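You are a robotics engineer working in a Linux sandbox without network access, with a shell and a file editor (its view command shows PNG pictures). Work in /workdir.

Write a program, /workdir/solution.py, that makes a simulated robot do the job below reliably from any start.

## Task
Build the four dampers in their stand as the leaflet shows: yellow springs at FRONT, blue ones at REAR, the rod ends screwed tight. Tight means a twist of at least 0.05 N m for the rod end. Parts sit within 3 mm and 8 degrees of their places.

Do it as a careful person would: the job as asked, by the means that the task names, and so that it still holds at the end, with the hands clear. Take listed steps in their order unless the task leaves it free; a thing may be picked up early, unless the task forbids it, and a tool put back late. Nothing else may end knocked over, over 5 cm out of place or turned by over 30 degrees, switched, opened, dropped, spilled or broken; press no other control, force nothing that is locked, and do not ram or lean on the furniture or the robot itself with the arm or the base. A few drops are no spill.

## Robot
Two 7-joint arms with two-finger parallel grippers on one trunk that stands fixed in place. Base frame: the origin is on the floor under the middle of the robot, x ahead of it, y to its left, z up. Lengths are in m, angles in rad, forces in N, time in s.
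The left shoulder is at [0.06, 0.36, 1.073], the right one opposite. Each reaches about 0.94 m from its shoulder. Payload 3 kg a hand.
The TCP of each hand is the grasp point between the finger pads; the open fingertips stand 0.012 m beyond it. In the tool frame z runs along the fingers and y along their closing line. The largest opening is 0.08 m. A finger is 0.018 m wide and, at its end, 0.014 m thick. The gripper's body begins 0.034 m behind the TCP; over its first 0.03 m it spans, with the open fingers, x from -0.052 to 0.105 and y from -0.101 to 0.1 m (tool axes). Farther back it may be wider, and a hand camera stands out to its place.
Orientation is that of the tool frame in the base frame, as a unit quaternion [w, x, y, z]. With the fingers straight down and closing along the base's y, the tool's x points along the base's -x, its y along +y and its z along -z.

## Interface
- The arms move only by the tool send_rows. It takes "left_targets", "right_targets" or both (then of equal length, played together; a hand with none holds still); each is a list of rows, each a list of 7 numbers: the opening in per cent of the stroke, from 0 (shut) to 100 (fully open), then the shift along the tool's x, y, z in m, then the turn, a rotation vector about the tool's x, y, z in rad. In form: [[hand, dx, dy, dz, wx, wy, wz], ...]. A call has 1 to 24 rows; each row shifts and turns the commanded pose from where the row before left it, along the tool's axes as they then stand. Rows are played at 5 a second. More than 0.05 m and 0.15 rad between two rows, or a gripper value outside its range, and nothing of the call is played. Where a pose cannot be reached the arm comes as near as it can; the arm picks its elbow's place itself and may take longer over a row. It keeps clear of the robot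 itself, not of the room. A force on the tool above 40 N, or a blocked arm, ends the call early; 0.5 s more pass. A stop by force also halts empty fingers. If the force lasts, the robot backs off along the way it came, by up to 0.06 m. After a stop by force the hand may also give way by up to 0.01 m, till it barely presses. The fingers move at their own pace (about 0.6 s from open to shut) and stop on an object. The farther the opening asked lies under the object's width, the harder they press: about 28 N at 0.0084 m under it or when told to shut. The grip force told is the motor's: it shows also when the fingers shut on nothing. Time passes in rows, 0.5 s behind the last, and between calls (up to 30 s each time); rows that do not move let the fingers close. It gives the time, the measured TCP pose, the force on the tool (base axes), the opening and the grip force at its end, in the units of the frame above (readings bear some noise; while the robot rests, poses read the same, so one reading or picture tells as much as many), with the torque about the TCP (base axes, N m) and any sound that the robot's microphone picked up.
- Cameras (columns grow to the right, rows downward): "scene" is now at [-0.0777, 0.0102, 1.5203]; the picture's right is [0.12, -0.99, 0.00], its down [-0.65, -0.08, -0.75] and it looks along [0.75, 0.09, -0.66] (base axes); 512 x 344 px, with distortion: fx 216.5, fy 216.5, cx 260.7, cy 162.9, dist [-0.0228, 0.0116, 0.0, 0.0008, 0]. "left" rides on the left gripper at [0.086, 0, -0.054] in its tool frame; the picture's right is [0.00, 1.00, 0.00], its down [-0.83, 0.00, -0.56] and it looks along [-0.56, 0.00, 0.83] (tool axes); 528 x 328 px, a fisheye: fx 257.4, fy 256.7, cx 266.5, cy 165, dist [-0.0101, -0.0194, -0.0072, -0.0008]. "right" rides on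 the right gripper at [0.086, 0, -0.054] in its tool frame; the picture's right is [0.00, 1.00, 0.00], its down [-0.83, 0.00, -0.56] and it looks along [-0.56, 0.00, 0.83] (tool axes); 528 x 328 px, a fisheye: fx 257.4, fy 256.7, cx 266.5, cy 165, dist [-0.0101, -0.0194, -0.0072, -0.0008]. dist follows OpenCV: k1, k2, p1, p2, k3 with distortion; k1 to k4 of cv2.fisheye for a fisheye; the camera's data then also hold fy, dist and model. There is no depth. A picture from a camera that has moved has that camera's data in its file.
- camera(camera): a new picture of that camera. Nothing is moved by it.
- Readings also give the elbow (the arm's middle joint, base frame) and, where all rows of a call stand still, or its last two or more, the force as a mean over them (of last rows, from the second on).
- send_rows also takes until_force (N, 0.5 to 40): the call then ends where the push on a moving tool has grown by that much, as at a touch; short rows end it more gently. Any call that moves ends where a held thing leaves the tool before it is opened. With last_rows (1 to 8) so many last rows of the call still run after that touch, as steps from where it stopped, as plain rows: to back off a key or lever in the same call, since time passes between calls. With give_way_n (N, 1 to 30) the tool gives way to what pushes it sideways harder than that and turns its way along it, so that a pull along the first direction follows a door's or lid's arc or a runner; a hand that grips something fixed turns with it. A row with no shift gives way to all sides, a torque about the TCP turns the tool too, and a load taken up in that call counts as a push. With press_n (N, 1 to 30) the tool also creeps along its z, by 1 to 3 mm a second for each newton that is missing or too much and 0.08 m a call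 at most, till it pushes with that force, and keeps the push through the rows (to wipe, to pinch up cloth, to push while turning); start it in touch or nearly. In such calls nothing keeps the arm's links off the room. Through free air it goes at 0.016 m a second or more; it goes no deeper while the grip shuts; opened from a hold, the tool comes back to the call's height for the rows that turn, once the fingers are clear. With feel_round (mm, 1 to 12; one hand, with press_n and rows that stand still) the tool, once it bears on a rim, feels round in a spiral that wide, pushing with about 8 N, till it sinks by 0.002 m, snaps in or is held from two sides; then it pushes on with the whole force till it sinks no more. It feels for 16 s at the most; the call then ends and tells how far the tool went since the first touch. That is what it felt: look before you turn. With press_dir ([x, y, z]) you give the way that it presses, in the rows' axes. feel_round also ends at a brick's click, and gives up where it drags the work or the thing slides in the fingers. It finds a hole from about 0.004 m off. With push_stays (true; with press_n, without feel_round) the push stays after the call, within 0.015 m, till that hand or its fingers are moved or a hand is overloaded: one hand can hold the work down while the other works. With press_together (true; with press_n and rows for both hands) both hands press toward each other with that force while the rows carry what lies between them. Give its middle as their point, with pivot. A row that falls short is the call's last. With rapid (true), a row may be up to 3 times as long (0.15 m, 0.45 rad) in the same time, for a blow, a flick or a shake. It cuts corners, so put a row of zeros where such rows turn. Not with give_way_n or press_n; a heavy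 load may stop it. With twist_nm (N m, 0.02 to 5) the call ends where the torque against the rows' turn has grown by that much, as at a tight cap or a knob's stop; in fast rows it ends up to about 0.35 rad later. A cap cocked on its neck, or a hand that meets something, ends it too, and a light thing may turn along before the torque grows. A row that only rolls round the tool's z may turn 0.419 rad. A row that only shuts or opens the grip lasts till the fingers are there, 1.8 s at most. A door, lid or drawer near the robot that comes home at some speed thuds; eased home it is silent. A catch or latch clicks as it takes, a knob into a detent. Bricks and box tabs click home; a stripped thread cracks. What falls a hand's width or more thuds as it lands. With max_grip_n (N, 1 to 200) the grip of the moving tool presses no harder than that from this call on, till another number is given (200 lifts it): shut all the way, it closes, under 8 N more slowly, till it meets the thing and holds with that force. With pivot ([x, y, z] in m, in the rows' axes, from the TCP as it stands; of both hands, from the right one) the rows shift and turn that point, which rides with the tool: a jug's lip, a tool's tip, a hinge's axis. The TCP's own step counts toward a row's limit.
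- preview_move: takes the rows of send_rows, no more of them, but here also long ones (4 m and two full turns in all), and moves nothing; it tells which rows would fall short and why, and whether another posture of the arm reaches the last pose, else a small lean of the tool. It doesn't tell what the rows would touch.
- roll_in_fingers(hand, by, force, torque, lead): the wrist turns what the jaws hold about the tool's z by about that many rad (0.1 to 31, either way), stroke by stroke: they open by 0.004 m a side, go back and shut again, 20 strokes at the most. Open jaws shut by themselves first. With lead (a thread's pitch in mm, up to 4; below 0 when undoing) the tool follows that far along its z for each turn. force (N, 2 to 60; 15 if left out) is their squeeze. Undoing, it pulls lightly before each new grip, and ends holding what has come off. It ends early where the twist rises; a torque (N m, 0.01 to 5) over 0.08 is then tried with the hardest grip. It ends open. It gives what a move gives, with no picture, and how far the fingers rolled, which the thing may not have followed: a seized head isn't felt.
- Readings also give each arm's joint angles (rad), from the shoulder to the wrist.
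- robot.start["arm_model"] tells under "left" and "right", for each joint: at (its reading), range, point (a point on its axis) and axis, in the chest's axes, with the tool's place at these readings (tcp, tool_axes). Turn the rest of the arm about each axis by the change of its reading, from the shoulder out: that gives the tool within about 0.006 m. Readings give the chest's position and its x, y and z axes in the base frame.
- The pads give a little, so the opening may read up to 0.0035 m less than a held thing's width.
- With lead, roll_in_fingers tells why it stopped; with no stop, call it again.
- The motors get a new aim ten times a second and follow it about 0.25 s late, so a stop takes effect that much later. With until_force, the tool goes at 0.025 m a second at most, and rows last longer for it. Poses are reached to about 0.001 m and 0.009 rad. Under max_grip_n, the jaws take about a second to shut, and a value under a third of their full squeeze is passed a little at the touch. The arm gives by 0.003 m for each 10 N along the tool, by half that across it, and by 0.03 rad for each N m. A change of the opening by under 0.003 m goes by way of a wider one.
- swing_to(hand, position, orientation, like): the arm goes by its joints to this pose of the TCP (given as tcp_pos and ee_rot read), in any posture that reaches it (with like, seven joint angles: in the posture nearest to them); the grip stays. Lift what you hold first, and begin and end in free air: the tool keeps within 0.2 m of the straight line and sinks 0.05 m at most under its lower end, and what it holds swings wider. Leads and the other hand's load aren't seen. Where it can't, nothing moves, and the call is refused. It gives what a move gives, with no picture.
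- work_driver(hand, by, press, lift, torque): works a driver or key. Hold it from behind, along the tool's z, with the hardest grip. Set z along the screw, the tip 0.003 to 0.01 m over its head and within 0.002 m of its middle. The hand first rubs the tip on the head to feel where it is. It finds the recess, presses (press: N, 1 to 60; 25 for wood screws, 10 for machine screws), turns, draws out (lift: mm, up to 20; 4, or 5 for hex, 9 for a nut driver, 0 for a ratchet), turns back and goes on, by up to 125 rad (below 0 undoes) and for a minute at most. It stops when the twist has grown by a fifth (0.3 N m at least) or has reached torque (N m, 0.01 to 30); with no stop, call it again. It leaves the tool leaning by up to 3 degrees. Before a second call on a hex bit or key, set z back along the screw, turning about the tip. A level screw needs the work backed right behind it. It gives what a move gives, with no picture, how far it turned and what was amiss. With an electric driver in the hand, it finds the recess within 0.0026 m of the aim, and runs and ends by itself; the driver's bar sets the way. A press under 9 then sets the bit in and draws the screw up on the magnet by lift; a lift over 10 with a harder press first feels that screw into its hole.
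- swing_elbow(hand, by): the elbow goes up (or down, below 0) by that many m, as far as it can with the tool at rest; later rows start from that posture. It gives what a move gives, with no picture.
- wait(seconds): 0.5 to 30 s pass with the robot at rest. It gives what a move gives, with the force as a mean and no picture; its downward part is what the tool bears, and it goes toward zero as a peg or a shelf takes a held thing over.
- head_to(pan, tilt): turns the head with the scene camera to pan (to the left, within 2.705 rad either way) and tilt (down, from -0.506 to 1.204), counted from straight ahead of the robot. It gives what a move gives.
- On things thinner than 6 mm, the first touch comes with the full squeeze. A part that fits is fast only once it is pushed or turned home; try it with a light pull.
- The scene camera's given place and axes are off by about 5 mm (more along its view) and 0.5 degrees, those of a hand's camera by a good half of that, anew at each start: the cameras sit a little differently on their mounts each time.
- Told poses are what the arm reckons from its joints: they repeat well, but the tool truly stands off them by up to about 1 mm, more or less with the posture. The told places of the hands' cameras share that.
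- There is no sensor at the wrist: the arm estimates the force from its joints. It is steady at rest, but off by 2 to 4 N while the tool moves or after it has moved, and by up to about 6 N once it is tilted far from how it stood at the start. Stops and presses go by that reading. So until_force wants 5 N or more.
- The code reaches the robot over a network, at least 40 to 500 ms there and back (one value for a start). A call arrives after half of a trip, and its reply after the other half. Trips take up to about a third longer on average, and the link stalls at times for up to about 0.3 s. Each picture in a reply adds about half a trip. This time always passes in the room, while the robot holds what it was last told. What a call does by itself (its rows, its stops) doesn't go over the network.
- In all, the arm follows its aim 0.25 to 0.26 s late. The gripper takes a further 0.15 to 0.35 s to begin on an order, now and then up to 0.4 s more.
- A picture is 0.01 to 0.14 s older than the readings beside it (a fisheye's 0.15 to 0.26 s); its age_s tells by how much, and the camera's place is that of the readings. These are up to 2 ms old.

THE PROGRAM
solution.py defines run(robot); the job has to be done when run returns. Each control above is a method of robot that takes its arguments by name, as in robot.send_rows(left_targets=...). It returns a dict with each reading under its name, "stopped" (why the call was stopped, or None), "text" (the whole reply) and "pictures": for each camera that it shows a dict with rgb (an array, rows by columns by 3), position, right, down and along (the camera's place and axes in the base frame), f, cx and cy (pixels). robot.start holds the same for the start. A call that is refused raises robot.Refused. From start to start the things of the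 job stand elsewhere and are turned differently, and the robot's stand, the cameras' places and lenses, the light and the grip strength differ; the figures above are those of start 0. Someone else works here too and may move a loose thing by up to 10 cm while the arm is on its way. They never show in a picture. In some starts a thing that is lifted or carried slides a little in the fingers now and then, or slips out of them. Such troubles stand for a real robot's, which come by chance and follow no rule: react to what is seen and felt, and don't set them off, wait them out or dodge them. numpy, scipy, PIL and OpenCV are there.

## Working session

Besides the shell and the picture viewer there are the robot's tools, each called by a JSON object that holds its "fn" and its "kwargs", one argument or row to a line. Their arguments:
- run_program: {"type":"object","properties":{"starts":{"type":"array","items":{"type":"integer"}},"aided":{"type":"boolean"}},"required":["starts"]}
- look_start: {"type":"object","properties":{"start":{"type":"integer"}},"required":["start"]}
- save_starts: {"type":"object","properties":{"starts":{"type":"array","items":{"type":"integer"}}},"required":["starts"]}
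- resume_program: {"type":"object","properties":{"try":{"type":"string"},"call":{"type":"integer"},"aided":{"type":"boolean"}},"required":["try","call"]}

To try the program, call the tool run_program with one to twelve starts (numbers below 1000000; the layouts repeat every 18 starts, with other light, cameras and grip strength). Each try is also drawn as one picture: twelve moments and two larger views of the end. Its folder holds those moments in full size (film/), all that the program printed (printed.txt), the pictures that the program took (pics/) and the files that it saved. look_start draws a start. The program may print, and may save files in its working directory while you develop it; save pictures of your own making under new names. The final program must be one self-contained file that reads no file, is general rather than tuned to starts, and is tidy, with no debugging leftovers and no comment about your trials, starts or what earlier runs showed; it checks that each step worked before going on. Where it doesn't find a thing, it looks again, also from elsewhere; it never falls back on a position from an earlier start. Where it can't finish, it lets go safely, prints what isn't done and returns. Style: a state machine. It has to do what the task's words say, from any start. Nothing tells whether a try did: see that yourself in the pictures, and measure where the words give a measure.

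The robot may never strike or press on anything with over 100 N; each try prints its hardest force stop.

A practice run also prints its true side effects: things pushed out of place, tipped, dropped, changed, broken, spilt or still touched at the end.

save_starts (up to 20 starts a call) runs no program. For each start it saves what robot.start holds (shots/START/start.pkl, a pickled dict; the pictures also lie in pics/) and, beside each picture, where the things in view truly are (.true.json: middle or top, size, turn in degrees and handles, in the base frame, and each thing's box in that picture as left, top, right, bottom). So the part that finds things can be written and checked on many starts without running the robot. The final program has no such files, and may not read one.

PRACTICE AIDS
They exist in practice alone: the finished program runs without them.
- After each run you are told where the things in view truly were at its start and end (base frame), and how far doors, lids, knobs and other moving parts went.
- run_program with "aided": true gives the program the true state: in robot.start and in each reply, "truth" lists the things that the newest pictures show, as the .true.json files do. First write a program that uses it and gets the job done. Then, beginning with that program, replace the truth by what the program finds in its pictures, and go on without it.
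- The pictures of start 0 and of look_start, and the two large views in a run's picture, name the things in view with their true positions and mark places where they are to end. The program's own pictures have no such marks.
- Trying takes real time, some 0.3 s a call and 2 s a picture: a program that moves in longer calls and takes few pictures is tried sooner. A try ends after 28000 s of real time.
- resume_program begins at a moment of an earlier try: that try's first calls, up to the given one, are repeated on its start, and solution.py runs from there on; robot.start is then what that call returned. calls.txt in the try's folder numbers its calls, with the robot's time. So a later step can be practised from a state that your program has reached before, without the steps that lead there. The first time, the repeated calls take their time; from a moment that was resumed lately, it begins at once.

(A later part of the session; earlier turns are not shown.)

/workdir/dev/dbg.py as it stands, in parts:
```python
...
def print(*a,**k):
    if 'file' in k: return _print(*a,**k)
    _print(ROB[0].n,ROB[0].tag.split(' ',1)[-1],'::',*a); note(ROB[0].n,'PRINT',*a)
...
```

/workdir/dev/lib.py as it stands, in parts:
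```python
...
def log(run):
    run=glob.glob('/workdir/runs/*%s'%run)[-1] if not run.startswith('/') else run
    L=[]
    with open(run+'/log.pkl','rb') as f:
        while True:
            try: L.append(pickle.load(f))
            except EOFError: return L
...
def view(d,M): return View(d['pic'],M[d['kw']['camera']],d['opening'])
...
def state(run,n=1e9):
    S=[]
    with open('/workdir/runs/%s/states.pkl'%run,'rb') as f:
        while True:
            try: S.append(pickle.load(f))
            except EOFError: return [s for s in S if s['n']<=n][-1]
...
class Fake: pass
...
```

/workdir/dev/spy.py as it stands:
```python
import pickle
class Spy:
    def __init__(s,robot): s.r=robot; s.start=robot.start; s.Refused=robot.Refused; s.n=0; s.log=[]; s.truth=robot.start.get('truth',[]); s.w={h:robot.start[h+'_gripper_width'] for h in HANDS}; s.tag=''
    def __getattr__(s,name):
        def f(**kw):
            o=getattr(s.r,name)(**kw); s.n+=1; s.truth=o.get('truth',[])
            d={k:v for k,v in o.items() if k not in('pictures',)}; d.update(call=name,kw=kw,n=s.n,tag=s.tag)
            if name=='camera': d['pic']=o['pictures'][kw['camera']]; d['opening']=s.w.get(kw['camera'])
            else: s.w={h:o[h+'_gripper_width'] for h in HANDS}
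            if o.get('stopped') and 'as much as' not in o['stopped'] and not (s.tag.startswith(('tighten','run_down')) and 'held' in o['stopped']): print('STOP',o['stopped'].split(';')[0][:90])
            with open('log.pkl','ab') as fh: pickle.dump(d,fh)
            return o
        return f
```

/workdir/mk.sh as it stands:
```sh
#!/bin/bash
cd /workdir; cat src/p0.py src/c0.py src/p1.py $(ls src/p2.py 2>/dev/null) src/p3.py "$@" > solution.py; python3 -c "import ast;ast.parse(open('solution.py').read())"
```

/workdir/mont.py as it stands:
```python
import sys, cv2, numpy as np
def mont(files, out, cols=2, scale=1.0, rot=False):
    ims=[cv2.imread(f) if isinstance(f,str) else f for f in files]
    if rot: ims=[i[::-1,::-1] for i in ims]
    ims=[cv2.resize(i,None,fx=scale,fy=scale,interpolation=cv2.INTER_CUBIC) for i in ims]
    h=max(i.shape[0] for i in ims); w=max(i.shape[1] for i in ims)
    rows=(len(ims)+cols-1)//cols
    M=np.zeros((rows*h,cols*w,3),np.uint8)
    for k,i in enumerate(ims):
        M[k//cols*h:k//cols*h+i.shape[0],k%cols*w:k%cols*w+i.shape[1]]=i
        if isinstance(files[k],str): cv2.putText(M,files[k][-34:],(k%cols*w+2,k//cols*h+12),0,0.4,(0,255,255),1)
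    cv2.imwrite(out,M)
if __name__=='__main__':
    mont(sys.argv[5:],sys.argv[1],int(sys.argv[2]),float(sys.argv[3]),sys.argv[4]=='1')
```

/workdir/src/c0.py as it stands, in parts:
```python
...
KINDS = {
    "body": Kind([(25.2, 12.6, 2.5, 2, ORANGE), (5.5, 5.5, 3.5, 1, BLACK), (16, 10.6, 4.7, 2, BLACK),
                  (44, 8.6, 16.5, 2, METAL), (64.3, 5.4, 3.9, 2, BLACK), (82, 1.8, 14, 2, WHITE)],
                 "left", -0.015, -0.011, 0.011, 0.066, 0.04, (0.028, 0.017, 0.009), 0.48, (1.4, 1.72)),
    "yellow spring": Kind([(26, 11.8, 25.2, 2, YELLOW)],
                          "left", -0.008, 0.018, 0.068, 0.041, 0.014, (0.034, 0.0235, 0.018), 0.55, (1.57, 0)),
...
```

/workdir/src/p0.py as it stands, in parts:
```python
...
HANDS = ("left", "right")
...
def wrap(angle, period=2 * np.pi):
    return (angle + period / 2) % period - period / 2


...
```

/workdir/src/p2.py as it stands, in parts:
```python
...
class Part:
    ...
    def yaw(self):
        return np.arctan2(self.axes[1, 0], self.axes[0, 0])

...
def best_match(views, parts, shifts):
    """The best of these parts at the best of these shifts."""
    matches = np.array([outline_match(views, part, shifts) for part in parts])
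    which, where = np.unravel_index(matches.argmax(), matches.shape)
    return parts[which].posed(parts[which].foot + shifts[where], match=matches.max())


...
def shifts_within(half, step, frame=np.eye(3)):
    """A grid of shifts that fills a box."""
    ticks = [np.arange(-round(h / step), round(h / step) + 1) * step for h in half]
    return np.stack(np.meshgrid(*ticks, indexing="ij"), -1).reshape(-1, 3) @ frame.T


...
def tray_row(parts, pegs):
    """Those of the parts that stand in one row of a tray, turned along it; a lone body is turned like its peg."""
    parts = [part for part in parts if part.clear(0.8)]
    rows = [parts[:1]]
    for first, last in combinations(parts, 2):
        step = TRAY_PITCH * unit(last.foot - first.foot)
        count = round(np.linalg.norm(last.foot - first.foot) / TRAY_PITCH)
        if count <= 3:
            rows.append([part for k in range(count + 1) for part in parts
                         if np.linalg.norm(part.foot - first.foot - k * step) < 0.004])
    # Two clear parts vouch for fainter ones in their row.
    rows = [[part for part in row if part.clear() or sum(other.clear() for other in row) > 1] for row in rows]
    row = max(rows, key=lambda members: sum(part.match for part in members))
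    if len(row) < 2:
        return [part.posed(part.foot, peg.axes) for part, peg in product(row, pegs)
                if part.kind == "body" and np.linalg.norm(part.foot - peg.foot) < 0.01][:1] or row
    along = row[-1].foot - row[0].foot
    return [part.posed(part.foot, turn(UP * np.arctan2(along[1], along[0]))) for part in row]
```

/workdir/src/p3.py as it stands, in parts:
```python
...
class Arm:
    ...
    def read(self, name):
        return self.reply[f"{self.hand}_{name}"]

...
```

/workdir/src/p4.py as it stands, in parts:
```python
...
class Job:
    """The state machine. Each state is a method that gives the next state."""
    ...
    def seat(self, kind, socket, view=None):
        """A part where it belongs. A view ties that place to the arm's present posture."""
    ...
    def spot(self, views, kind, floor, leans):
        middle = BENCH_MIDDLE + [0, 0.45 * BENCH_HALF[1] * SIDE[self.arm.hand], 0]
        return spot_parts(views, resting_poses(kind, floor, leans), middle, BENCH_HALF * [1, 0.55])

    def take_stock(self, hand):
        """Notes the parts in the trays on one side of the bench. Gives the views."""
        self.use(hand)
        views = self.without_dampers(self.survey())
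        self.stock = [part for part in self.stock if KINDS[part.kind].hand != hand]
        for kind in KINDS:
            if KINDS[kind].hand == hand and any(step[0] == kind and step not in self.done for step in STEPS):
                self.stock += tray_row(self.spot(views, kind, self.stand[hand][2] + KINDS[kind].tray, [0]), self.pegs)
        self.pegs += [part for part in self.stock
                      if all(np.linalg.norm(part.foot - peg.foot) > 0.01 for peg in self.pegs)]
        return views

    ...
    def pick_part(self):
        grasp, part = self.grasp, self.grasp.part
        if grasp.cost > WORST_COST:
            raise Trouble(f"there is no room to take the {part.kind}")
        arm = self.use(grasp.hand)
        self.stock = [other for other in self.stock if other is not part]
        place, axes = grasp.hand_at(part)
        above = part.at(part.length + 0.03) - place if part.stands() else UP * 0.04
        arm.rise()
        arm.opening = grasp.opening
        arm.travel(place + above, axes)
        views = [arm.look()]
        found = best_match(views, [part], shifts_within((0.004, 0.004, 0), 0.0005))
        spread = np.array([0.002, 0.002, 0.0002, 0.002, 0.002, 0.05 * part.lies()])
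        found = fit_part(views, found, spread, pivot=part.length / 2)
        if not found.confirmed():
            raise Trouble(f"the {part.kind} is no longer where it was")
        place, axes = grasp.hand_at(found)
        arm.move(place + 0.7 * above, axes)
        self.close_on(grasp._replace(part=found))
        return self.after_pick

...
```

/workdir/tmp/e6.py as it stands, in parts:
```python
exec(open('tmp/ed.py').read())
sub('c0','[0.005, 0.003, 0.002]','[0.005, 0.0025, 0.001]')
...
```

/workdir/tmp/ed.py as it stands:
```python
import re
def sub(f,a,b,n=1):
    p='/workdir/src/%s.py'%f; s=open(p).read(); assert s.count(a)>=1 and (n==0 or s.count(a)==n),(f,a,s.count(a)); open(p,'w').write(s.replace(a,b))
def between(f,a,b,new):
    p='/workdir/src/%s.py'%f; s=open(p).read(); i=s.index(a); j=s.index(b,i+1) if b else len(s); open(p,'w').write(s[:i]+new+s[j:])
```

View /workdir/tmp/a.png

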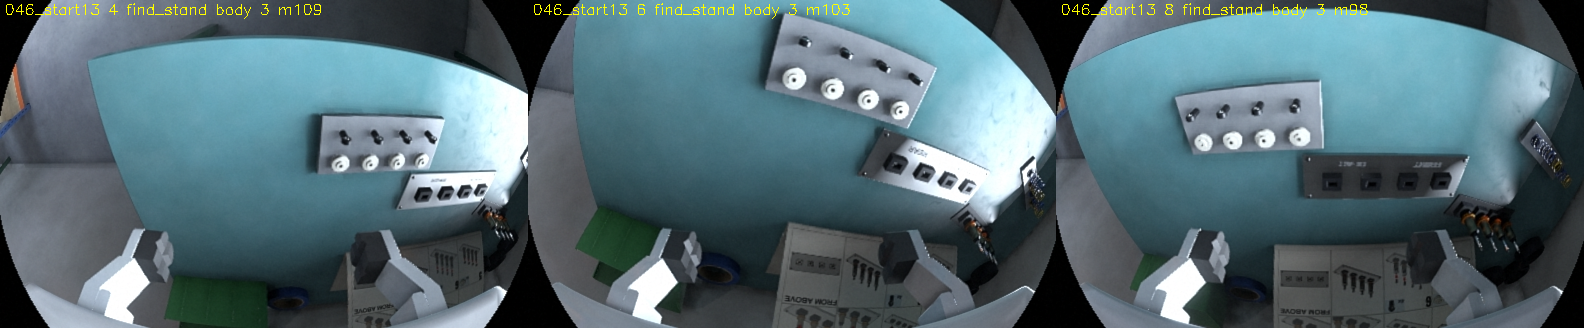

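```bash
cd /workdir && cat > tmp/e.py <<'E'
exec(open('tmp/ed.py').read())
sub('p2','- k * step) < 0.004])','- k * step) < 0.006])')
sub('p2','key=lambda members: sum(part.match for part in members))','key=lambda members: sum(part.match ** 3 for part in members))')
sub('p4','found = best_match(views, [part], shifts_within((0.004, 0.004, 0), 0.0005))','found = best_match(views, [part], shifts_within((0.006, 0.006, 0), 0.0005))')
sub('p4','''                self.stock += tray_row(self.spot(views, kind, self.stand[hand][2] + KINDS[kind].tray, [0]), self.pegs)
''','''                taken = [part.foot for part in self.stock] + [self.seat("body", socket).foot for socket in range(4)]
                parts = self.spot(views, kind, self.stand[hand][2] + KINDS[kind].tray, [0])
                self.stock += tray_row([part for part in parts if cdist([part.foot], taken).min() > 0.03], self.pegs)
''')
E
python3 tmp/e.py; cat > dev/v10.py <<'E'
# stock from every survey of each run, against the truth
exec(open('dev/lib.py').read())
for r in sorted(sum((glob.glob('/workdir/runs/%s*'%p) for p in sys.argv[1:]),[])):
    r=os.path.basename(r); L=log(r)
    if L[0]['n']>1: continue
    s=state(r); o=[]
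    for h in HANDS:
        ds=[d for d in L if 'pic' in d and d['kw']['camera']==h][:3]; V=[view(d,s['mount']) for d in ds]
        f=Fake(); f.start=L[0]; f.start.setdefault('chest position',[0,0,1.073]); j=Job(f); j.stand=s['stand']; j.arm=j.arms[h]
        T=[t for d in ds for t in d['truth']]; j.use=lambda h:0; j.survey=lambda:V; j.take_stock(h)
        for kind in KINDS:
            P=[p for p in j.stock if p.kind==kind]
            if KINDS[kind].hand!=h: continue
            tr=lambda p:min((t for t in T if t['name'].endswith(kind.split()[-1])),key=lambda t:np.linalg.norm(t['centre'][:2]-p.foot[:2]))
            o.append('%s %d %.2f e%.0f y%.0f'%(kind[:3],len(P),min([p.match for p in P],default=0),max(np.linalg.norm(tr(p)['centre'][:2]-p.foot[:2]) for p in P)*1e3,wrap(np.degrees(P[0].yaw())-tr(P[0])['yaw'],180)))
    print(r[-7:],*o,sep=' | ')
E
time python3 dev/v10.py 050 047 046
```

```text
start12 | bod 4 0.71 e3 y0 | yel 2 0.98 e2 y0 | blu 2 0.89 e1 y0 | cup 4 0.99 e2 y-0 | rod 4 0.79 e2 y-1
start13 | bod 4 0.58 e4 y-1 | yel 2 0.76 e3 y0 | blu 2 0.90 e3 y-0 | cup 4 0.84 e1 y-0 | rod 4 0.83 e5 y-0
start14 | bod 4 0.58 e3 y0 | yel 2 0.93 e2 y0 | blu 2 0.95 e2 y0 | cup 4 0.98 e2 y0 | rod 4 0.88 e2 y0
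start15 | bod 4 0.74 e2 y1 | yel 2 0.95 e1 y0 | blu 2 0.95 e1 y0 | cup 4 0.97 e2 y-0 | rod 4 0.72 e5 y0
start16 | bod 4 0.67 e2 y0 | yel 2 0.86 e1 y-0 | blu 2 0.89 e2 y-0 | cup 4 0.75 e1 y-0 | rod 4 0.89 e1 y-0
start17 | bod 4 0.69 e2 y0 | yel 2 0.96 e1 y0 | blu 2 0.92 e1 y0 | cup 4 0.98 e2 y0 | rod 4 0.90 e2 y-0
start19 | bod 4 0.77 e1 y0 | yel 2 0.92 e0 y0 | blu 2 0.92 e1 y-0 | cup 4 1.00 e2 y-0 | rod 4 0.97 e1 y-0
start20 | bod 4 0.61 e3 y-0 | yel 2 0.95 e1 y-0 | blu 2 0.90 e1 y-0 | cup 4 0.96 e2 y1 | rod 4 0.80 e2 y1
start21 | bod 4 0.78 e2 y-1 | yel 2 0.93 e1 y-0 | blu 2 0.96 e1 y-0 | cup 4 0.98 e1 y-0 | rod 4 0.95 e1 y-0
start22 | bod 4 0.80 e2 y0 | yel 2 0.89 e1 y-0 | blu 2 0.95 e1 y-0 | cup 4 0.92 e1 y0 | rod 4 0.75 e1 y1
start31 | bod 4 0.69 e1 y-0 | yel 2 0.83 e1 y-0 | blu 2 0.85 e1 y-1 | cup 4 0.86 e1 y-0 | rod 4 0.78 e1 y-0
start32 | bod 4 0.65 e2 y1 | yel 2 0.97 e1 y0 | blu 2 0.94 e1 y0 | cup 4 0.98 e2 y0 | rod 4 0.96 e2 y0
start33 | bod 4 0.77 e1 y1 | yel 2 0.96 e0 y-0 | blu 2 0.90 e1 y-0 | cup 4 0.98 e2 y-0 | rod 4 0.96 e2 y-0
start34 | bod 4 0.71 e1 y1 | yel 2 0.89 e1 y0 | blu 2 0.86 e2 y0 | cup 4 0.71 e1 y-0 | rod 4 0.88 e2 y-0
real	0m57.322s
user	0m56.329s
sys	0m0.873s
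```

```bash
cd /workdir && echo 'del STAGES[2:]; del STEPS[8:]' > dev/two.py; ./mk.sh src/p4.py dev/spy.py dev/dbg.py dev/two.py
```

```text
(no output)
```

{"fn": "run_program", "kwargs": {
  "starts": [36,37,38,39,40,41,42,43,44,45,46,47],
  "aided": true
}}

```text
start 36: the program ran to its end; ended at 407 s after 259 calls; force stops 0; side effects: none; picture: runs/051_start36/film.png
truly, at the start (base frame, m): damper body middle [0.791, 0.429, 0.793], turned -97.0 degrees; damper spring middle [0.643, 0.36, 0.778], turned -71.0 degrees; spring cup middle [0.78, -0.146, 0.758], turned -112.0 degrees; damper body middle [0.786, 0.385, 0.793], turned -97.0 degrees; damper spring middle [0.672, 0.277, 0.778], turned -71.0 degrees; spring cup middle [0.764, -0.187, 0.758], turned -112.0 degrees; damper body middle [0.781, 0.341, 0.793], turned -97.0 degrees; damper spring middle [0.686, 0.236, 0.778], turned -71.0 degrees; spring cup middle [0.747, -0.227, 0.758], turned -112.0 degrees; damper body middle [0.776, 0.298, 0.793], turned -97.0 degrees; damper spring middle [0.658, 0.319, 0.778], turned -71.0 degrees; spring cup middle [0.73, -0.268, 0.758], turned -112.0 degrees; rod end middle [0.74, -0.129, 0.765], turned -112.0 degrees; rod end middle [0.723, -0.17, 0.765], turned -112.0 degrees; rod end middle [0.706, -0.211, 0.765], turned -112.0 degrees; rod end middle [0.689, -0.251, 0.765], turned -112.0 degrees
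truly, at the end (base frame, m): damper body middle [0.764, -0.049, 0.797], turned -90.0 degrees; damper spring middle [0.765, 0.118, 0.804], turned -51.0 degrees; spring cup middle [0.78, -0.146, 0.758], turned -112.0 degrees; damper body middle [0.765, 0.006, 0.797], turned -90.0 degrees; damper spring middle [0.766, 0.062, 0.804], turned -51.0 degrees; spring cup middle [0.764, -0.187, 0.758], turned -112.0 degrees; damper body middle [0.766, 0.062, 0.797], turned -90.0 degrees; damper spring middle [0.764, 0.006, 0.804], turned -80.0 degrees; spring cup middle [0.747, -0.227, 0.758], turned -112.0 degrees; damper body middle [0.765, 0.118, 0.797], turned -91.0 degrees; damper spring middle [0.764, -0.049, 0.804], turned -90.0 degrees; spring cup middle [0.73, -0.268, 0.758], turned -112.0 degrees; rod end middle [0.74, -0.129, 0.765], turned -112.0 degrees; rod end middle [0.723, -0.17, 0.765], turned -112.0 degrees; rod end middle [0.706, -0.211, 0.765], turned -112.0 degrees; rod end middle [0.689, -0.251, 0.765], turned -112.0 degrees

start 37: the program ran to its end; ended at 463 s after 258 calls; force stops 0; side effects: none; picture: runs/051_start37/film.png
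truly, at the start (base frame, m): damper body middle [0.837, 0.321, 0.793], turned -98.0 degrees; damper spring middle [0.734, 0.309, 0.778], turned -126.0 degrees; spring cup middle [0.824, -0.196, 0.758], turned -72.0 degrees; damper body middle [0.831, 0.278, 0.793], turned -98.0 degrees; damper spring middle [0.682, 0.238, 0.778], turned -126.0 degrees; spring cup middle [0.837, -0.238, 0.758], turned -72.0 degrees; damper body middle [0.825, 0.234, 0.793], turned -98.0 degrees; damper spring middle [0.656, 0.202, 0.778], turned -126.0 degrees; spring cup middle [0.851, -0.28, 0.758], turned -72.0 degrees; damper body middle [0.82, 0.19, 0.793], turned -98.0 degrees; damper spring middle [0.708, 0.273, 0.778], turned -126.0 degrees; spring cup middle [0.864, -0.322, 0.758], turned -72.0 degrees; rod end middle [0.782, -0.209, 0.765], turned -72.0 degrees; rod end middle [0.795, -0.251, 0.765], turned -72.0 degrees; rod end middle [0.809, -0.293, 0.765], turned -72.0 degrees; rod end middle [0.822, -0.335, 0.765], turned -72.0 degrees
truly, at the end (base frame, m): damper body middle [0.765, -0.049, 0.797], turned -90.0 degrees; damper spring middle [0.766, 0.063, 0.804], turned -129.0 degrees; spring cup middle [0.824, -0.196, 0.758], turned -72.0 degrees; damper body middle [0.765, 0.007, 0.797], turned -90.0 degrees; damper spring middle [0.765, 0.118, 0.804], turned -130.0 degrees; spring cup middle [0.837, -0.238, 0.758], turned -72.0 degrees; damper body middle [0.765, 0.063, 0.797], turned -90.0 degrees; damper spring middle [0.765, 0.006, 0.804], turned -131.0 degrees; spring cup middle [0.851, -0.28, 0.758], turned -72.0 degrees; damper body middle [0.765, 0.119, 0.797], turned -90.0 degrees; damper spring middle [0.765, -0.05, 0.804], turned -140.0 degrees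; spring cup middle [0.864, -0.322, 0.758], turned -72.0 degrees; rod end middle [0.782, -0.209, 0.765], turned -72.0 degrees; rod end middle [0.795, -0.251, 0.765], turned -72.0 degrees; rod end middle [0.809, -0.293, 0.765], turned -72.0 degrees; rod end middle [0.822, -0.335, 0.765], turned -72.0 degrees

start 38: the program ran to its end; ended at 490 s after 256 calls; force stops 0; side effects: none; picture: runs/051_start38/film.png
truly, at the start (base frame, m): damper body middle [0.833, 0.368, 0.793], turned -69.0 degrees; damper spring middle [0.664, 0.403, 0.778], turned -73.0 degrees; spring cup middle [0.66, -0.11, 0.758], turned -75.0 degrees; damper body middle [0.849, 0.327, 0.793], turned -69.0 degrees; damper spring middle [0.69, 0.318, 0.778], turned -73.0 degrees; spring cup middle [0.672, -0.153, 0.758], turned -75.0 degrees; damper body middle [0.864, 0.286, 0.793], turned -69.0 degrees; damper spring middle [0.703, 0.276, 0.778], turned -73.0 degrees; spring cup middle [0.684, -0.195, 0.758], turned -75.0 degrees; damper body middle [0.88, 0.245, 0.793], turned -69.0 degrees; damper spring middle [0.677, 0.36, 0.778], turned -73.0 degrees; spring cup middle [0.695, -0.238, 0.758], turned -75.0 degrees; rod end middle [0.618, -0.122, 0.765], turned -75.0 degrees; rod end middle [0.629, -0.164, 0.765], turned -75.0 degrees; rod end middle [0.641, -0.207, 0.765], turned -75.0 degrees; rod end middle [0.653, -0.249, 0.765], turned -75.0 degrees
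truly, at the end (base frame, m): damper body middle [0.765, -0.05, 0.797], turned -90.0 degrees; damper spring middle [0.766, 0.118, 0.804], turned -50.0 degrees; spring cup middle [0.66, -0.11, 0.758], turned -75.0 degrees; damper body middle [0.765, 0.006, 0.797], turned -90.0 degrees; damper spring middle [0.766, 0.062, 0.804], turned -50.0 degrees; spring cup middle [0.672, -0.153, 0.758], turned -75.0 degrees; damper body middle [0.765, 0.062, 0.797], turned -90.0 degrees; damper spring middle [0.766, 0.006, 0.804], turned -81.0 degrees; spring cup middle [0.684, -0.195, 0.758], turned -75.0 degrees; damper body middle [0.766, 0.118, 0.797], turned -90.0 degrees; damper spring middle [0.765, -0.05, 0.804], turned -90.0 degrees; spring cup middle [0.695, -0.238, 0.758], turned -75.0 degrees; rod end middle [0.618, -0.122, 0.765], turned -75.0 degrees; rod end middle [0.629, -0.164, 0.765], turned -75.0 degrees; rod end middle [0.641, -0.207, 0.765], turned -75.0 degrees; rod end middle [0.653, -0.249, 0.765], turned -75.0 degrees

start 39: the program ran to its end; ended at 416 s after 252 calls; force stops 0; side effects: none; picture: runs/051_start39/film.png
truly, at the start (base frame, m): damper body middle [0.811, 0.395, 0.793], turned -107.0 degrees; damper spring middle [0.684, 0.266, 0.778], turned -86.0 degrees; spring cup middle [0.72, -0.173, 0.758], turned -108.0 degrees; damper body middle [0.798, 0.353, 0.793], turned -107.0 degrees; damper spring middle [0.69, 0.178, 0.778], turned -86.0 degrees; spring cup middle [0.707, -0.215, 0.758], turned -108.0 degrees; damper body middle [0.785, 0.311, 0.793], turned -107.0 degrees; damper spring middle [0.693, 0.134, 0.778], turned -86.0 degrees; spring cup middle [0.693, -0.257, 0.758], turned -108.0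 degrees; damper body middle [0.771, 0.269, 0.793], turned -107.0 degrees; damper spring middle [0.687, 0.222, 0.778], turned -86.0 degrees; spring cup middle [0.679, -0.298, 0.758], turned -108.0 degrees; rod end middle [0.679, -0.159, 0.765], turned -108.0 degrees; rod end middle [0.665, -0.201, 0.765], turned -108.0 degrees; rod end middle [0.651, -0.243, 0.765], turned -108.0 degrees; rod end middle [0.637, -0.284, 0.765], turned -108.0 degrees
truly, at the end (base frame, m): damper body middle [0.765, -0.05, 0.797], turned -90.0 degrees; damper spring middle [0.765, 0.063, 0.804], turned -50.0 degrees; spring cup middle [0.72, -0.173, 0.758], turned -108.0 degrees; damper body middle [0.765, 0.007, 0.797], turned -87.0 degrees; damper spring middle [0.766, 0.118, 0.804], turned -50.0 degrees; spring cup middle [0.707, -0.215, 0.758], turned -108.0 degrees; damper body middle [0.766, 0.119, 0.797], turned -90.0 degrees; damper spring middle [0.765, 0.006, 0.804], turned -89.0 degrees; spring cup middle [0.693, -0.257, 0.758], turned -108.0 degrees; damper body middle [0.765, 0.063, 0.797], turned -90.0 degrees; damper spring middle [0.766, -0.05, 0.804], turned -100.0 degrees; spring cup middle [0.679, -0.298, 0.758], turned -108.0 degrees; rod end middle [0.679, -0.159, 0.765], turned -108.0 degrees; rod end middle [0.665, -0.201, 0.765], turned -108.0 degrees; rod end middle [0.651, -0.243, 0.765], turned -108.0 degrees; rod end middle [0.637, -0.284, 0.765], turned -108.0 degrees

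start 40: the program ran to its end; ended at 454 s after 266 calls; force stops 0; side effects: none; picture: runs/051_start40/film.png
truly, at the start (base frame, m): damper body middle [0.768, 0.419, 0.793], turned -61.0 degrees; damper spring middle [0.66, 0.296, 0.778], turned -93.0 degrees; spring cup middle [0.662, -0.172, 0.758], turned -63.0 degrees; damper body middle [0.789, 0.381, 0.793], turned -61.0 degrees; damper spring middle [0.655, 0.208, 0.778], turned -93.0 degrees; spring cup middle [0.682, -0.211, 0.758], turned -63.0 degrees; damper body middle [0.811, 0.342, 0.793], turned -61.0 degrees; damper spring middle [0.653, 0.164, 0.778], turned -93.0 degrees; spring cup middle [0.702, -0.25, 0.758], turned -63.0 degrees; damper body middle [0.832, 0.304, 0.793], turned -61.0 degrees; damper spring middle [0.658, 0.252, 0.778], turned -93.0 degrees; spring cup middle [0.723, -0.289, 0.758], turned -63.0 degrees; rod end middle [0.623, -0.192, 0.765], turned -63.0 degrees; rod end middle [0.643, -0.231, 0.765], turned -63.0 degrees; rod end middle [0.663, -0.27, 0.765], turned -63.0 degrees; rod end middle [0.684, -0.309, 0.765], turned -63.0 degrees
truly, at the end (base frame, m): damper body middle [0.765, -0.049, 0.797], turned -92.0 degrees; damper spring middle [0.765, 0.119, 0.804], turned -130.0 degrees; spring cup middle [0.662, -0.172, 0.758], turned -63.0 degrees; damper body middle [0.765, 0.007, 0.797], turned -90.0 degrees; damper spring middle [0.764, 0.062, 0.804], turned -131.0 degrees; spring cup middle [0.682, -0.211, 0.758], turned -63.0 degrees; damper body middle [0.765, 0.063, 0.797], turned -90.0 degrees; damper spring middle [0.765, 0.007, 0.804], turned -100.0 degrees; spring cup middle [0.702, -0.25, 0.758], turned -63.0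 degrees; damper body middle [0.765, 0.119, 0.797], turned -90.0 degrees; damper spring middle [0.765, -0.049, 0.804], turned -110.0 degrees; spring cup middle [0.723, -0.289, 0.758], turned -63.0 degrees; rod end middle [0.623, -0.192, 0.765], turned -63.0 degrees; rod end middle [0.643, -0.231, 0.765], turned -63.0 degrees; rod end middle [0.663, -0.27, 0.765], turned -63.0 degrees; rod end middle [0.684, -0.309, 0.765], turned -63.0 degrees

start 41: the program ran to its end; ended at 407 s after 255 calls; force stops 0; side effects: none; picture: runs/051_start41/film.png
truly, at the start (base frame, m): damper body middle [0.789, 0.394, 0.793], turned -65.0 degrees; damper spring middle [0.689, 0.253, 0.778], turned -96.0 degrees; spring cup middle [0.648, -0.081, 0.758], turned -74.0 degrees; damper body middle [0.808, 0.354, 0.793], turned -65.0 degrees; damper spring middle [0.68, 0.166, 0.778], turned -96.0 degrees; spring cup middle [0.66, -0.124, 0.758], turned -74.0 degrees; damper body middle [0.827, 0.315, 0.793], turned -65.0 degrees; damper spring middle [0.675, 0.122, 0.778], turned -96.0 degrees; spring cup middle [0.672, -0.166, 0.758], turned -74.0 degrees; damper body middle [0.845, 0.275, 0.793], turned -65.0 degrees; damper spring middle [0.684, 0.209, 0.778], turned -96.0 degrees; spring cup middle [0.684, -0.208, 0.758], turned -74.0 degrees; rod end middle [0.606, -0.094, 0.765], turned -74.0 degrees; rod end middle [0.618, -0.136, 0.765], turned -74.0 degrees; rod end middle [0.63, -0.178, 0.765], turned -74.0 degrees; rod end middle [0.642, -0.22, 0.765], turned -74.0 degrees
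truly, at the end (base frame, m): damper body middle [0.765, -0.05, 0.797], turned -90.0 degrees; damper spring middle [0.766, 0.119, 0.804], turned -130.0 degrees; spring cup middle [0.648, -0.081, 0.758], turned -74.0 degrees; damper body middle [0.765, 0.007, 0.797], turned -90.0 degrees; damper spring middle [0.766, 0.063, 0.804], turned -130.0 degrees; spring cup middle [0.66, -0.124, 0.758], turned -74.0 degrees; damper body middle [0.765, 0.062, 0.797], turned -91.0 degrees; damper spring middle [0.766, 0.006, 0.804], turned -101.0 degrees; spring cup middle [0.672, -0.166, 0.758], turned -74.0 degrees; damper body middle [0.765, 0.118, 0.797], turned -90.0 degrees; damper spring middle [0.766, -0.05, 0.804], turned -110.0 degrees; spring cup middle [0.684, -0.208, 0.758], turned -74.0 degrees; rod end middle [0.606, -0.094, 0.765], turned -74.0 degrees; rod end middle [0.618, -0.136, 0.765], turned -74.0 degrees; rod end middle [0.63, -0.178, 0.765], turned -74.0 degrees; rod end middle [0.642, -0.22, 0.765], turned -74.0 degrees

start 42: the program ran to its end; ended at 417 s after 253 calls; force stops 0; side effects: none; picture: runs/051_start42/film.png
truly, at the start (base frame, m): damper body middle [0.794, 0.395, 0.793], turned -107.0 degrees; damper spring middle [0.62, 0.311, 0.778], turned -71.0 degrees; spring cup middle [0.717, -0.203, 0.758], turned -116.0 degrees; damper body middle [0.781, 0.353, 0.793], turned -107.0 degrees; damper spring middle [0.648, 0.227, 0.778], turned -71.0 degrees; spring cup middle [0.697, -0.243, 0.758], turned -116.0 degrees; damper body middle [0.768, 0.311, 0.793], turned -107.0 degrees; damper spring middle [0.662, 0.186, 0.778], turned -71.0 degrees; spring cup middle [0.678, -0.283, 0.758], turned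 -116.0 degrees; damper body middle [0.755, 0.269, 0.793], turned -107.0 degrees; damper spring middle [0.634, 0.269, 0.778], turned -71.0 degrees; spring cup middle [0.659, -0.322, 0.758], turned -116.0 degrees; rod end middle [0.677, -0.184, 0.765], turned -116.0 degrees; rod end middle [0.658, -0.224, 0.765], turned -116.0 degrees; rod end middle [0.639, -0.263, 0.765], turned -116.0 degrees; rod end middle [0.619, -0.303, 0.765], turned -116.0 degrees
truly, at the end (base frame, m): damper body middle [0.765, -0.049, 0.797], turned -90.0 degrees; damper spring middle [0.766, 0.062, 0.804], turned -50.0 degrees; spring cup middle [0.717, -0.203, 0.758], turned -116.0 degrees; damper body middle [0.765, 0.007, 0.797], turned -90.0 degrees; damper spring middle [0.766, 0.118, 0.804], turned -50.0 degrees; spring cup middle [0.697, -0.243, 0.758], turned -116.0 degrees; damper body middle [0.765, 0.063, 0.797], turned -90.0 degrees; damper spring middle [0.765, 0.006, 0.804], turned -80.0 degrees; spring cup middle [0.678, -0.283, 0.758], turned -116.0 degrees; damper body middle [0.765, 0.119, 0.797], turned -90.0 degrees; damper spring middle [0.765, -0.05, 0.804], turned -90.0 degrees; spring cup middle [0.659, -0.322, 0.758], turned -116.0 degrees; rod end middle [0.677, -0.184, 0.765], turned -116.0 degrees; rod end middle [0.658, -0.224, 0.765], turned -116.0 degrees; rod end middle [0.639, -0.263, 0.765], turned -116.0 degrees; rod end middle [0.619, -0.303, 0.765], turned -116.0 degrees

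start 43: the program ran to its end; ended at 416 s after 261 calls; force stops 0; side effects: none; picture: runs/051_start43/film.png
truly, at the start (base frame, m): damper body middle [0.75, 0.404, 0.793], turned -83.0 degrees; damper spring middle [0.635, 0.328, 0.778], turned -105.0 degrees; spring cup middle [0.706, -0.117, 0.758], turned -67.0 degrees; damper body middle [0.756, 0.36, 0.793], turned -83.0 degrees; damper spring middle [0.612, 0.243, 0.778], turned -105.0 degrees; spring cup middle [0.724, -0.157, 0.758], turned -67.0 degrees; damper body middle [0.761, 0.316, 0.793], turned -83.0 degrees; damper spring middle [0.6, 0.201, 0.778], turned -105.0 degrees; spring cup middle [0.741, -0.198, 0.758], turned -67.0 degrees; damper body middle [0.766, 0.273, 0.793], turned -83.0 degrees; damper spring middle [0.624, 0.286, 0.778], turned -105.0 degrees; spring cup middle [0.758, -0.238, 0.758], turned -67.0 degrees; rod end middle [0.666, -0.134, 0.765], turned -67.0 degrees; rod end middle [0.683, -0.174, 0.765], turned -67.0 degrees; rod end middle [0.7, -0.215, 0.765], turned -67.0 degrees; rod end middle [0.717, -0.255, 0.765], turned -67.0 degrees
truly, at the end (base frame, m): damper body middle [0.765, -0.05, 0.797], turned -91.0 degrees; damper spring middle [0.765, 0.062, 0.804], turned -130.0 degrees; spring cup middle [0.706, -0.117, 0.758], turned -67.0 degrees; damper body middle [0.765, 0.006, 0.797], turned -90.0 degrees; damper spring middle [0.766, 0.118, 0.804], turned -129.0 degrees; spring cup middle [0.724, -0.157, 0.758], turned -67.0 degrees; damper body middle [0.765, 0.118, 0.797], turned -90.0 degrees; damper spring middle [0.765, 0.007, 0.804], turned -111.0 degrees; spring cup middle [0.741, -0.198, 0.758], turned -67.0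 degrees; damper body middle [0.765, 0.063, 0.797], turned -90.0 degrees; damper spring middle [0.765, -0.05, 0.804], turned -111.0 degrees; spring cup middle [0.758, -0.238, 0.758], turned -67.0 degrees; rod end middle [0.666, -0.134, 0.765], turned -67.0 degrees; rod end middle [0.683, -0.174, 0.765], turned -67.0 degrees; rod end middle [0.7, -0.215, 0.765], turned -67.0 degrees; rod end middle [0.717, -0.255, 0.765], turned -67.0 degrees

start 44: the program ran to its end; ended at 414 s after 255 calls; force stops 0; side effects: none; picture: runs/051_start44/film.png
truly, at the start (base frame, m): damper body middle [0.881, 0.333, 0.793], turned -112.0 degrees; damper spring middle [0.653, 0.367, 0.778], turned -111.0 degrees; spring cup middle [0.679, -0.157, 0.758], turned -60.0 degrees; damper body middle [0.865, 0.293, 0.793], turned -112.0 degrees; damper spring middle [0.621, 0.285, 0.778], turned -111.0 degrees; spring cup middle [0.701, -0.195, 0.758], turned -60.0 degrees; damper body middle [0.848, 0.252, 0.793], turned -112.0 degrees; damper spring middle [0.605, 0.244, 0.778], turned -111.0 degrees; spring cup middle [0.723, -0.233, 0.758], turned -60.0 degrees; damper body middle [0.832, 0.211, 0.793], turned -112.0 degrees; damper spring middle [0.637, 0.326, 0.778], turned -111.0 degrees; spring cup middle [0.746, -0.271, 0.758], turned -60.0 degrees; rod end middle [0.641, -0.179, 0.765], turned -60.0 degrees; rod end middle [0.663, -0.217, 0.765], turned -60.0 degrees; rod end middle [0.685, -0.255, 0.765], turned -60.0 degrees; rod end middle [0.708, -0.293, 0.765], turned -60.0 degrees
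truly, at the end (base frame, m): damper body middle [0.765, 0.119, 0.797], turned -90.0 degrees; damper spring middle [0.765, 0.063, 0.804], turned -130.0 degrees; spring cup middle [0.679, -0.157, 0.758], turned -60.0 degrees; damper body middle [0.765, 0.062, 0.797], turned -91.0 degrees; damper spring middle [0.765, 0.118, 0.804], turned -130.0 degrees; spring cup middle [0.701, -0.195, 0.758], turned -60.0 degrees; damper body middle [0.765, 0.006, 0.797], turned -91.0 degrees; damper spring middle [0.765, 0.006, 0.804], turned -120.0 degrees; spring cup middle [0.723, -0.233, 0.758], turned -60.0 degrees; damper body middle [0.765, -0.049, 0.797], turned -90.0 degrees; damper spring middle [0.764, -0.049, 0.804], turned -129.0 degrees; spring cup middle [0.746, -0.271, 0.758], turned -60.0 degrees; rod end middle [0.641, -0.179, 0.765], turned -60.0 degrees; rod end middle [0.663, -0.217, 0.765], turned -60.0 degrees; rod end middle [0.685, -0.255, 0.765], turned -60.0 degrees; rod end middle [0.708, -0.293, 0.765], turned -60.0 degrees

start 45: the program ran to its end; ended at 407 s after 255 calls; force stops 0; side effects: none; picture: runs/051_start45/film.png
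truly, at the start (base frame, m): damper body middle [0.829, 0.405, 0.793], turned -81.0 degrees; damper spring middle [0.664, 0.3, 0.778], turned -78.0 degrees; spring cup middle [0.867, -0.22, 0.758], turned -100.0 degrees; damper body middle [0.836, 0.361, 0.793], turned -81.0 degrees; damper spring middle [0.681, 0.213, 0.778], turned -78.0 degrees; spring cup middle [0.859, -0.264, 0.758], turned -100.0 degrees; damper body middle [0.843, 0.318, 0.793], turned -81.0 degrees; damper spring middle [0.69, 0.17, 0.778], turned -78.0 degrees; spring cup middle [0.851, -0.307, 0.758], turned -100.0 degrees; damper body middle [0.849, 0.274, 0.793], turned -81.0 degrees; damper spring middle [0.673, 0.257, 0.778], turned -78.0 degrees; spring cup middle [0.843, -0.35, 0.758], turned -100.0 degrees; rod end middle [0.824, -0.213, 0.765], turned -100.0 degrees; rod end middle [0.816, -0.256, 0.765], turned -100.0 degrees; rod end middle [0.808, -0.299, 0.765], turned -100.0 degrees; rod end middle [0.8, -0.342, 0.765], turned -100.0 degrees
truly, at the end (base frame, m): damper body middle [0.765, -0.05, 0.797], turned -90.0 degrees; damper spring middle [0.764, 0.117, 0.804], turned -51.0 degrees; spring cup middle [0.867, -0.22, 0.758], turned -100.0 degrees; damper body middle [0.765, 0.006, 0.797], turned -89.0 degrees; damper spring middle [0.766, 0.062, 0.804], turned -50.0 degrees; spring cup middle [0.859, -0.264, 0.758], turned -100.0 degrees; damper body middle [0.766, 0.062, 0.797], turned -90.0 degrees; damper spring middle [0.766, 0.006, 0.804], turned -90.0 degrees; spring cup middle [0.851, -0.307, 0.758], turned -100.0 degrees; damper body middle [0.765, 0.118, 0.797], turned -90.0 degrees; damper spring middle [0.766, -0.05, 0.804], turned -90.0 degrees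; spring cup middle [0.843, -0.35, 0.758], turned -100.0 degrees; rod end middle [0.824, -0.213, 0.765], turned -100.0 degrees; rod end middle [0.816, -0.256, 0.765], turned -100.0 degrees; rod end middle [0.808, -0.299, 0.765], turned -100.0 degrees; rod end middle [0.8, -0.342, 0.765], turned -100.0 degrees

start 46: the program ran to its end; ended at 612 s after 343 calls; force stops 0; side effects: none; picture: runs/051_start46/film.png
truly, at the start (base frame, m): damper body middle [0.782, 0.331, 0.793], turned -81.0 degrees; damper spring middle [0.609, 0.317, 0.778], turned -63.0 degrees; spring cup middle [0.801, -0.121, 0.758], turned -82.0 degrees; damper body middle [0.789, 0.287, 0.793], turned -81.0 degrees; damper spring middle [0.649, 0.239, 0.778], turned -63.0 degrees; spring cup middle [0.807, -0.165, 0.758], turned -82.0 degrees; damper body middle [0.796, 0.244, 0.793], turned -81.0 degrees; damper spring middle [0.669, 0.2, 0.778], turned -63.0 degrees; spring cup middle [0.814, -0.208, 0.758], turned -82.0 degrees; damper body middle [0.802, 0.2, 0.793], turned -81.0 degrees; damper spring middle [0.629, 0.278, 0.778], turned -63.0 degrees; spring cup middle [0.82, -0.252, 0.758], turned -82.0 degrees; rod end middle [0.757, -0.128, 0.765], turned -82.0 degrees; rod end middle [0.764, -0.171, 0.765], turned -82.0 degrees; rod end middle [0.77, -0.215, 0.765], turned -82.0 degrees; rod end middle [0.777, -0.258, 0.765], turned -82.0 degrees
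truly, at the end (base frame, m): damper body middle [0.765, -0.05, 0.797], turned -90.0 degrees; damper spring middle [0.766, 0.118, 0.804], turned -51.0 degrees; spring cup middle [0.801, -0.121, 0.758], turned -82.0 degrees; damper body middle [0.765, 0.007, 0.797], turned -89.0 degrees; damper spring middle [0.766, 0.062, 0.804], turned -51.0 degrees; spring cup middle [0.807, -0.165, 0.758], turned -82.0 degrees; damper body middle [0.766, 0.118, 0.797], turned -90.0 degrees; damper spring middle [0.765, 0.007, 0.804], turned -51.0 degrees; spring cup middle [0.814, -0.208, 0.758], turned -82.0 degrees; damper body middle [0.766, 0.062, 0.797], turned -90.0 degrees; damper spring middle [0.764, -0.05, 0.804], turned 14.0 degrees; spring cup middle [0.82, -0.252, 0.758], turned -82.0 degrees; rod end middle [0.757, -0.128, 0.765], turned -82.0 degrees; rod end middle [0.764, -0.171, 0.765], turned -82.0 degrees; rod end middle [0.77, -0.215, 0.765], turned -82.0 degrees; rod end middle [0.777, -0.258, 0.765], turned -82.0 degrees

start 47: the program ran to its end; ended at 430 s after 253 calls; force stops 0; side effects: none; picture: runs/051_start47/film.png
truly, at the start (base frame, m): damper body middle [0.821, 0.387, 0.793], turned -88.0 degrees; damper spring middle [0.741, 0.393, 0.778], turned -102.0 degrees; spring cup middle [0.784, -0.17, 0.758], turned -81.0 degrees; damper body middle [0.823, 0.343, 0.793], turned -88.0 degrees; damper spring middle [0.722, 0.307, 0.778], turned -102.0 degrees; spring cup middle [0.791, -0.213, 0.758], turned -81.0 degrees; damper body middle [0.824, 0.299, 0.793], turned -88.0 degrees; damper spring middle [0.713, 0.264, 0.778], turned -102.0 degrees; spring cup middle [0.798, -0.256, 0.758], turned -81.0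 degrees; damper body middle [0.825, 0.255, 0.793], turned -88.0 degrees; damper spring middle [0.732, 0.35, 0.778], turned -102.0 degrees; spring cup middle [0.805, -0.3, 0.758], turned -81.0 degrees; rod end middle [0.741, -0.177, 0.765], turned -81.0 degrees; rod end middle [0.748, -0.22, 0.765], turned -81.0 degrees; rod end middle [0.755, -0.263, 0.765], turned -81.0 degrees; rod end middle [0.762, -0.307, 0.765], turned -81.0 degrees
truly, at the end (base frame, m): damper body middle [0.765, -0.05, 0.797], turned -90.0 degrees; damper spring middle [0.766, 0.118, 0.804], turned -130.0 degrees; spring cup middle [0.784, -0.17, 0.758], turned -81.0 degrees; damper body middle [0.765, 0.006, 0.797], turned -90.0 degrees; damper spring middle [0.766, 0.062, 0.804], turned -130.0 degrees; spring cup middle [0.791, -0.213, 0.758], turned -81.0 degrees; damper body middle [0.766, 0.118, 0.797], turned -90.0 degrees; damper spring middle [0.765, 0.005, 0.804], turned -110.0 degrees; spring cup middle [0.798, -0.256, 0.758], turned -81.0 degrees; damper body middle [0.765, 0.062, 0.797], turned -90.0 degrees; damper spring middle [0.765, -0.05, 0.804], turned -120.0 degrees; spring cup middle [0.805, -0.3, 0.758], turned -81.0 degrees; rod end middle [0.741, -0.177, 0.765], turned -81.0 degrees; rod end middle [0.748, -0.22, 0.765], turned -81.0 degrees; rod end middle [0.755, -0.263, 0.765], turned -81.0 degrees; rod end middle [0.762, -0.307, 0.765], turned -81.0 degrees
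```

```bash
cd /workdir; python3 dev/story.py 051 | cut -c1-170 | head -90
```

```text
== runs/051_start36
259 All four dampers are built and tight.
== runs/051_start37
258 All four dampers are built and tight.
== runs/051_start38
256 All four dampers are built and tight.
== runs/051_start39
252 All four dampers are built and tight.
== runs/051_start40
266 All four dampers are built and tight.
== runs/051_start41
255 All four dampers are built and tight.
== runs/051_start42
253 All four dampers are built and tight.
== runs/051_start43
261 All four dampers are built and tight.
== runs/051_start44
255 All four dampers are built and tight.
== runs/051_start45
255 All four dampers are built and tight.
== runs/051_start46
219 STOP stopped in row 16 (left hand): the held thing left the tool
220 carry: the bsp slipped out of the fingers -> [656 113 752] y-127 t90
250 bsp 3 ms bsp m 0.94 [635.7 129.1 751.9] yaw -38 lean 89 err [0 0 0] y-127 t90
250 bsp 3 GRASP hold_out left [676.3 97.8 751.9] cost 1.6 open 34 -37/0 89/-89 [650. 32.7 956. ] w 80.2
302 STOP stopped in row 5 (left hand): the held thing left the tool
302 carry: the bsp slipped out of the fingers -> tray
343 All four dampers are built and tight.
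== runs/051_start47
253 All four dampers are built and tight.
```

```bash
cd /workdir && ./mk.sh src/p4.py dev/spy.py dev/dbg.py
```

```text
(no output)
```

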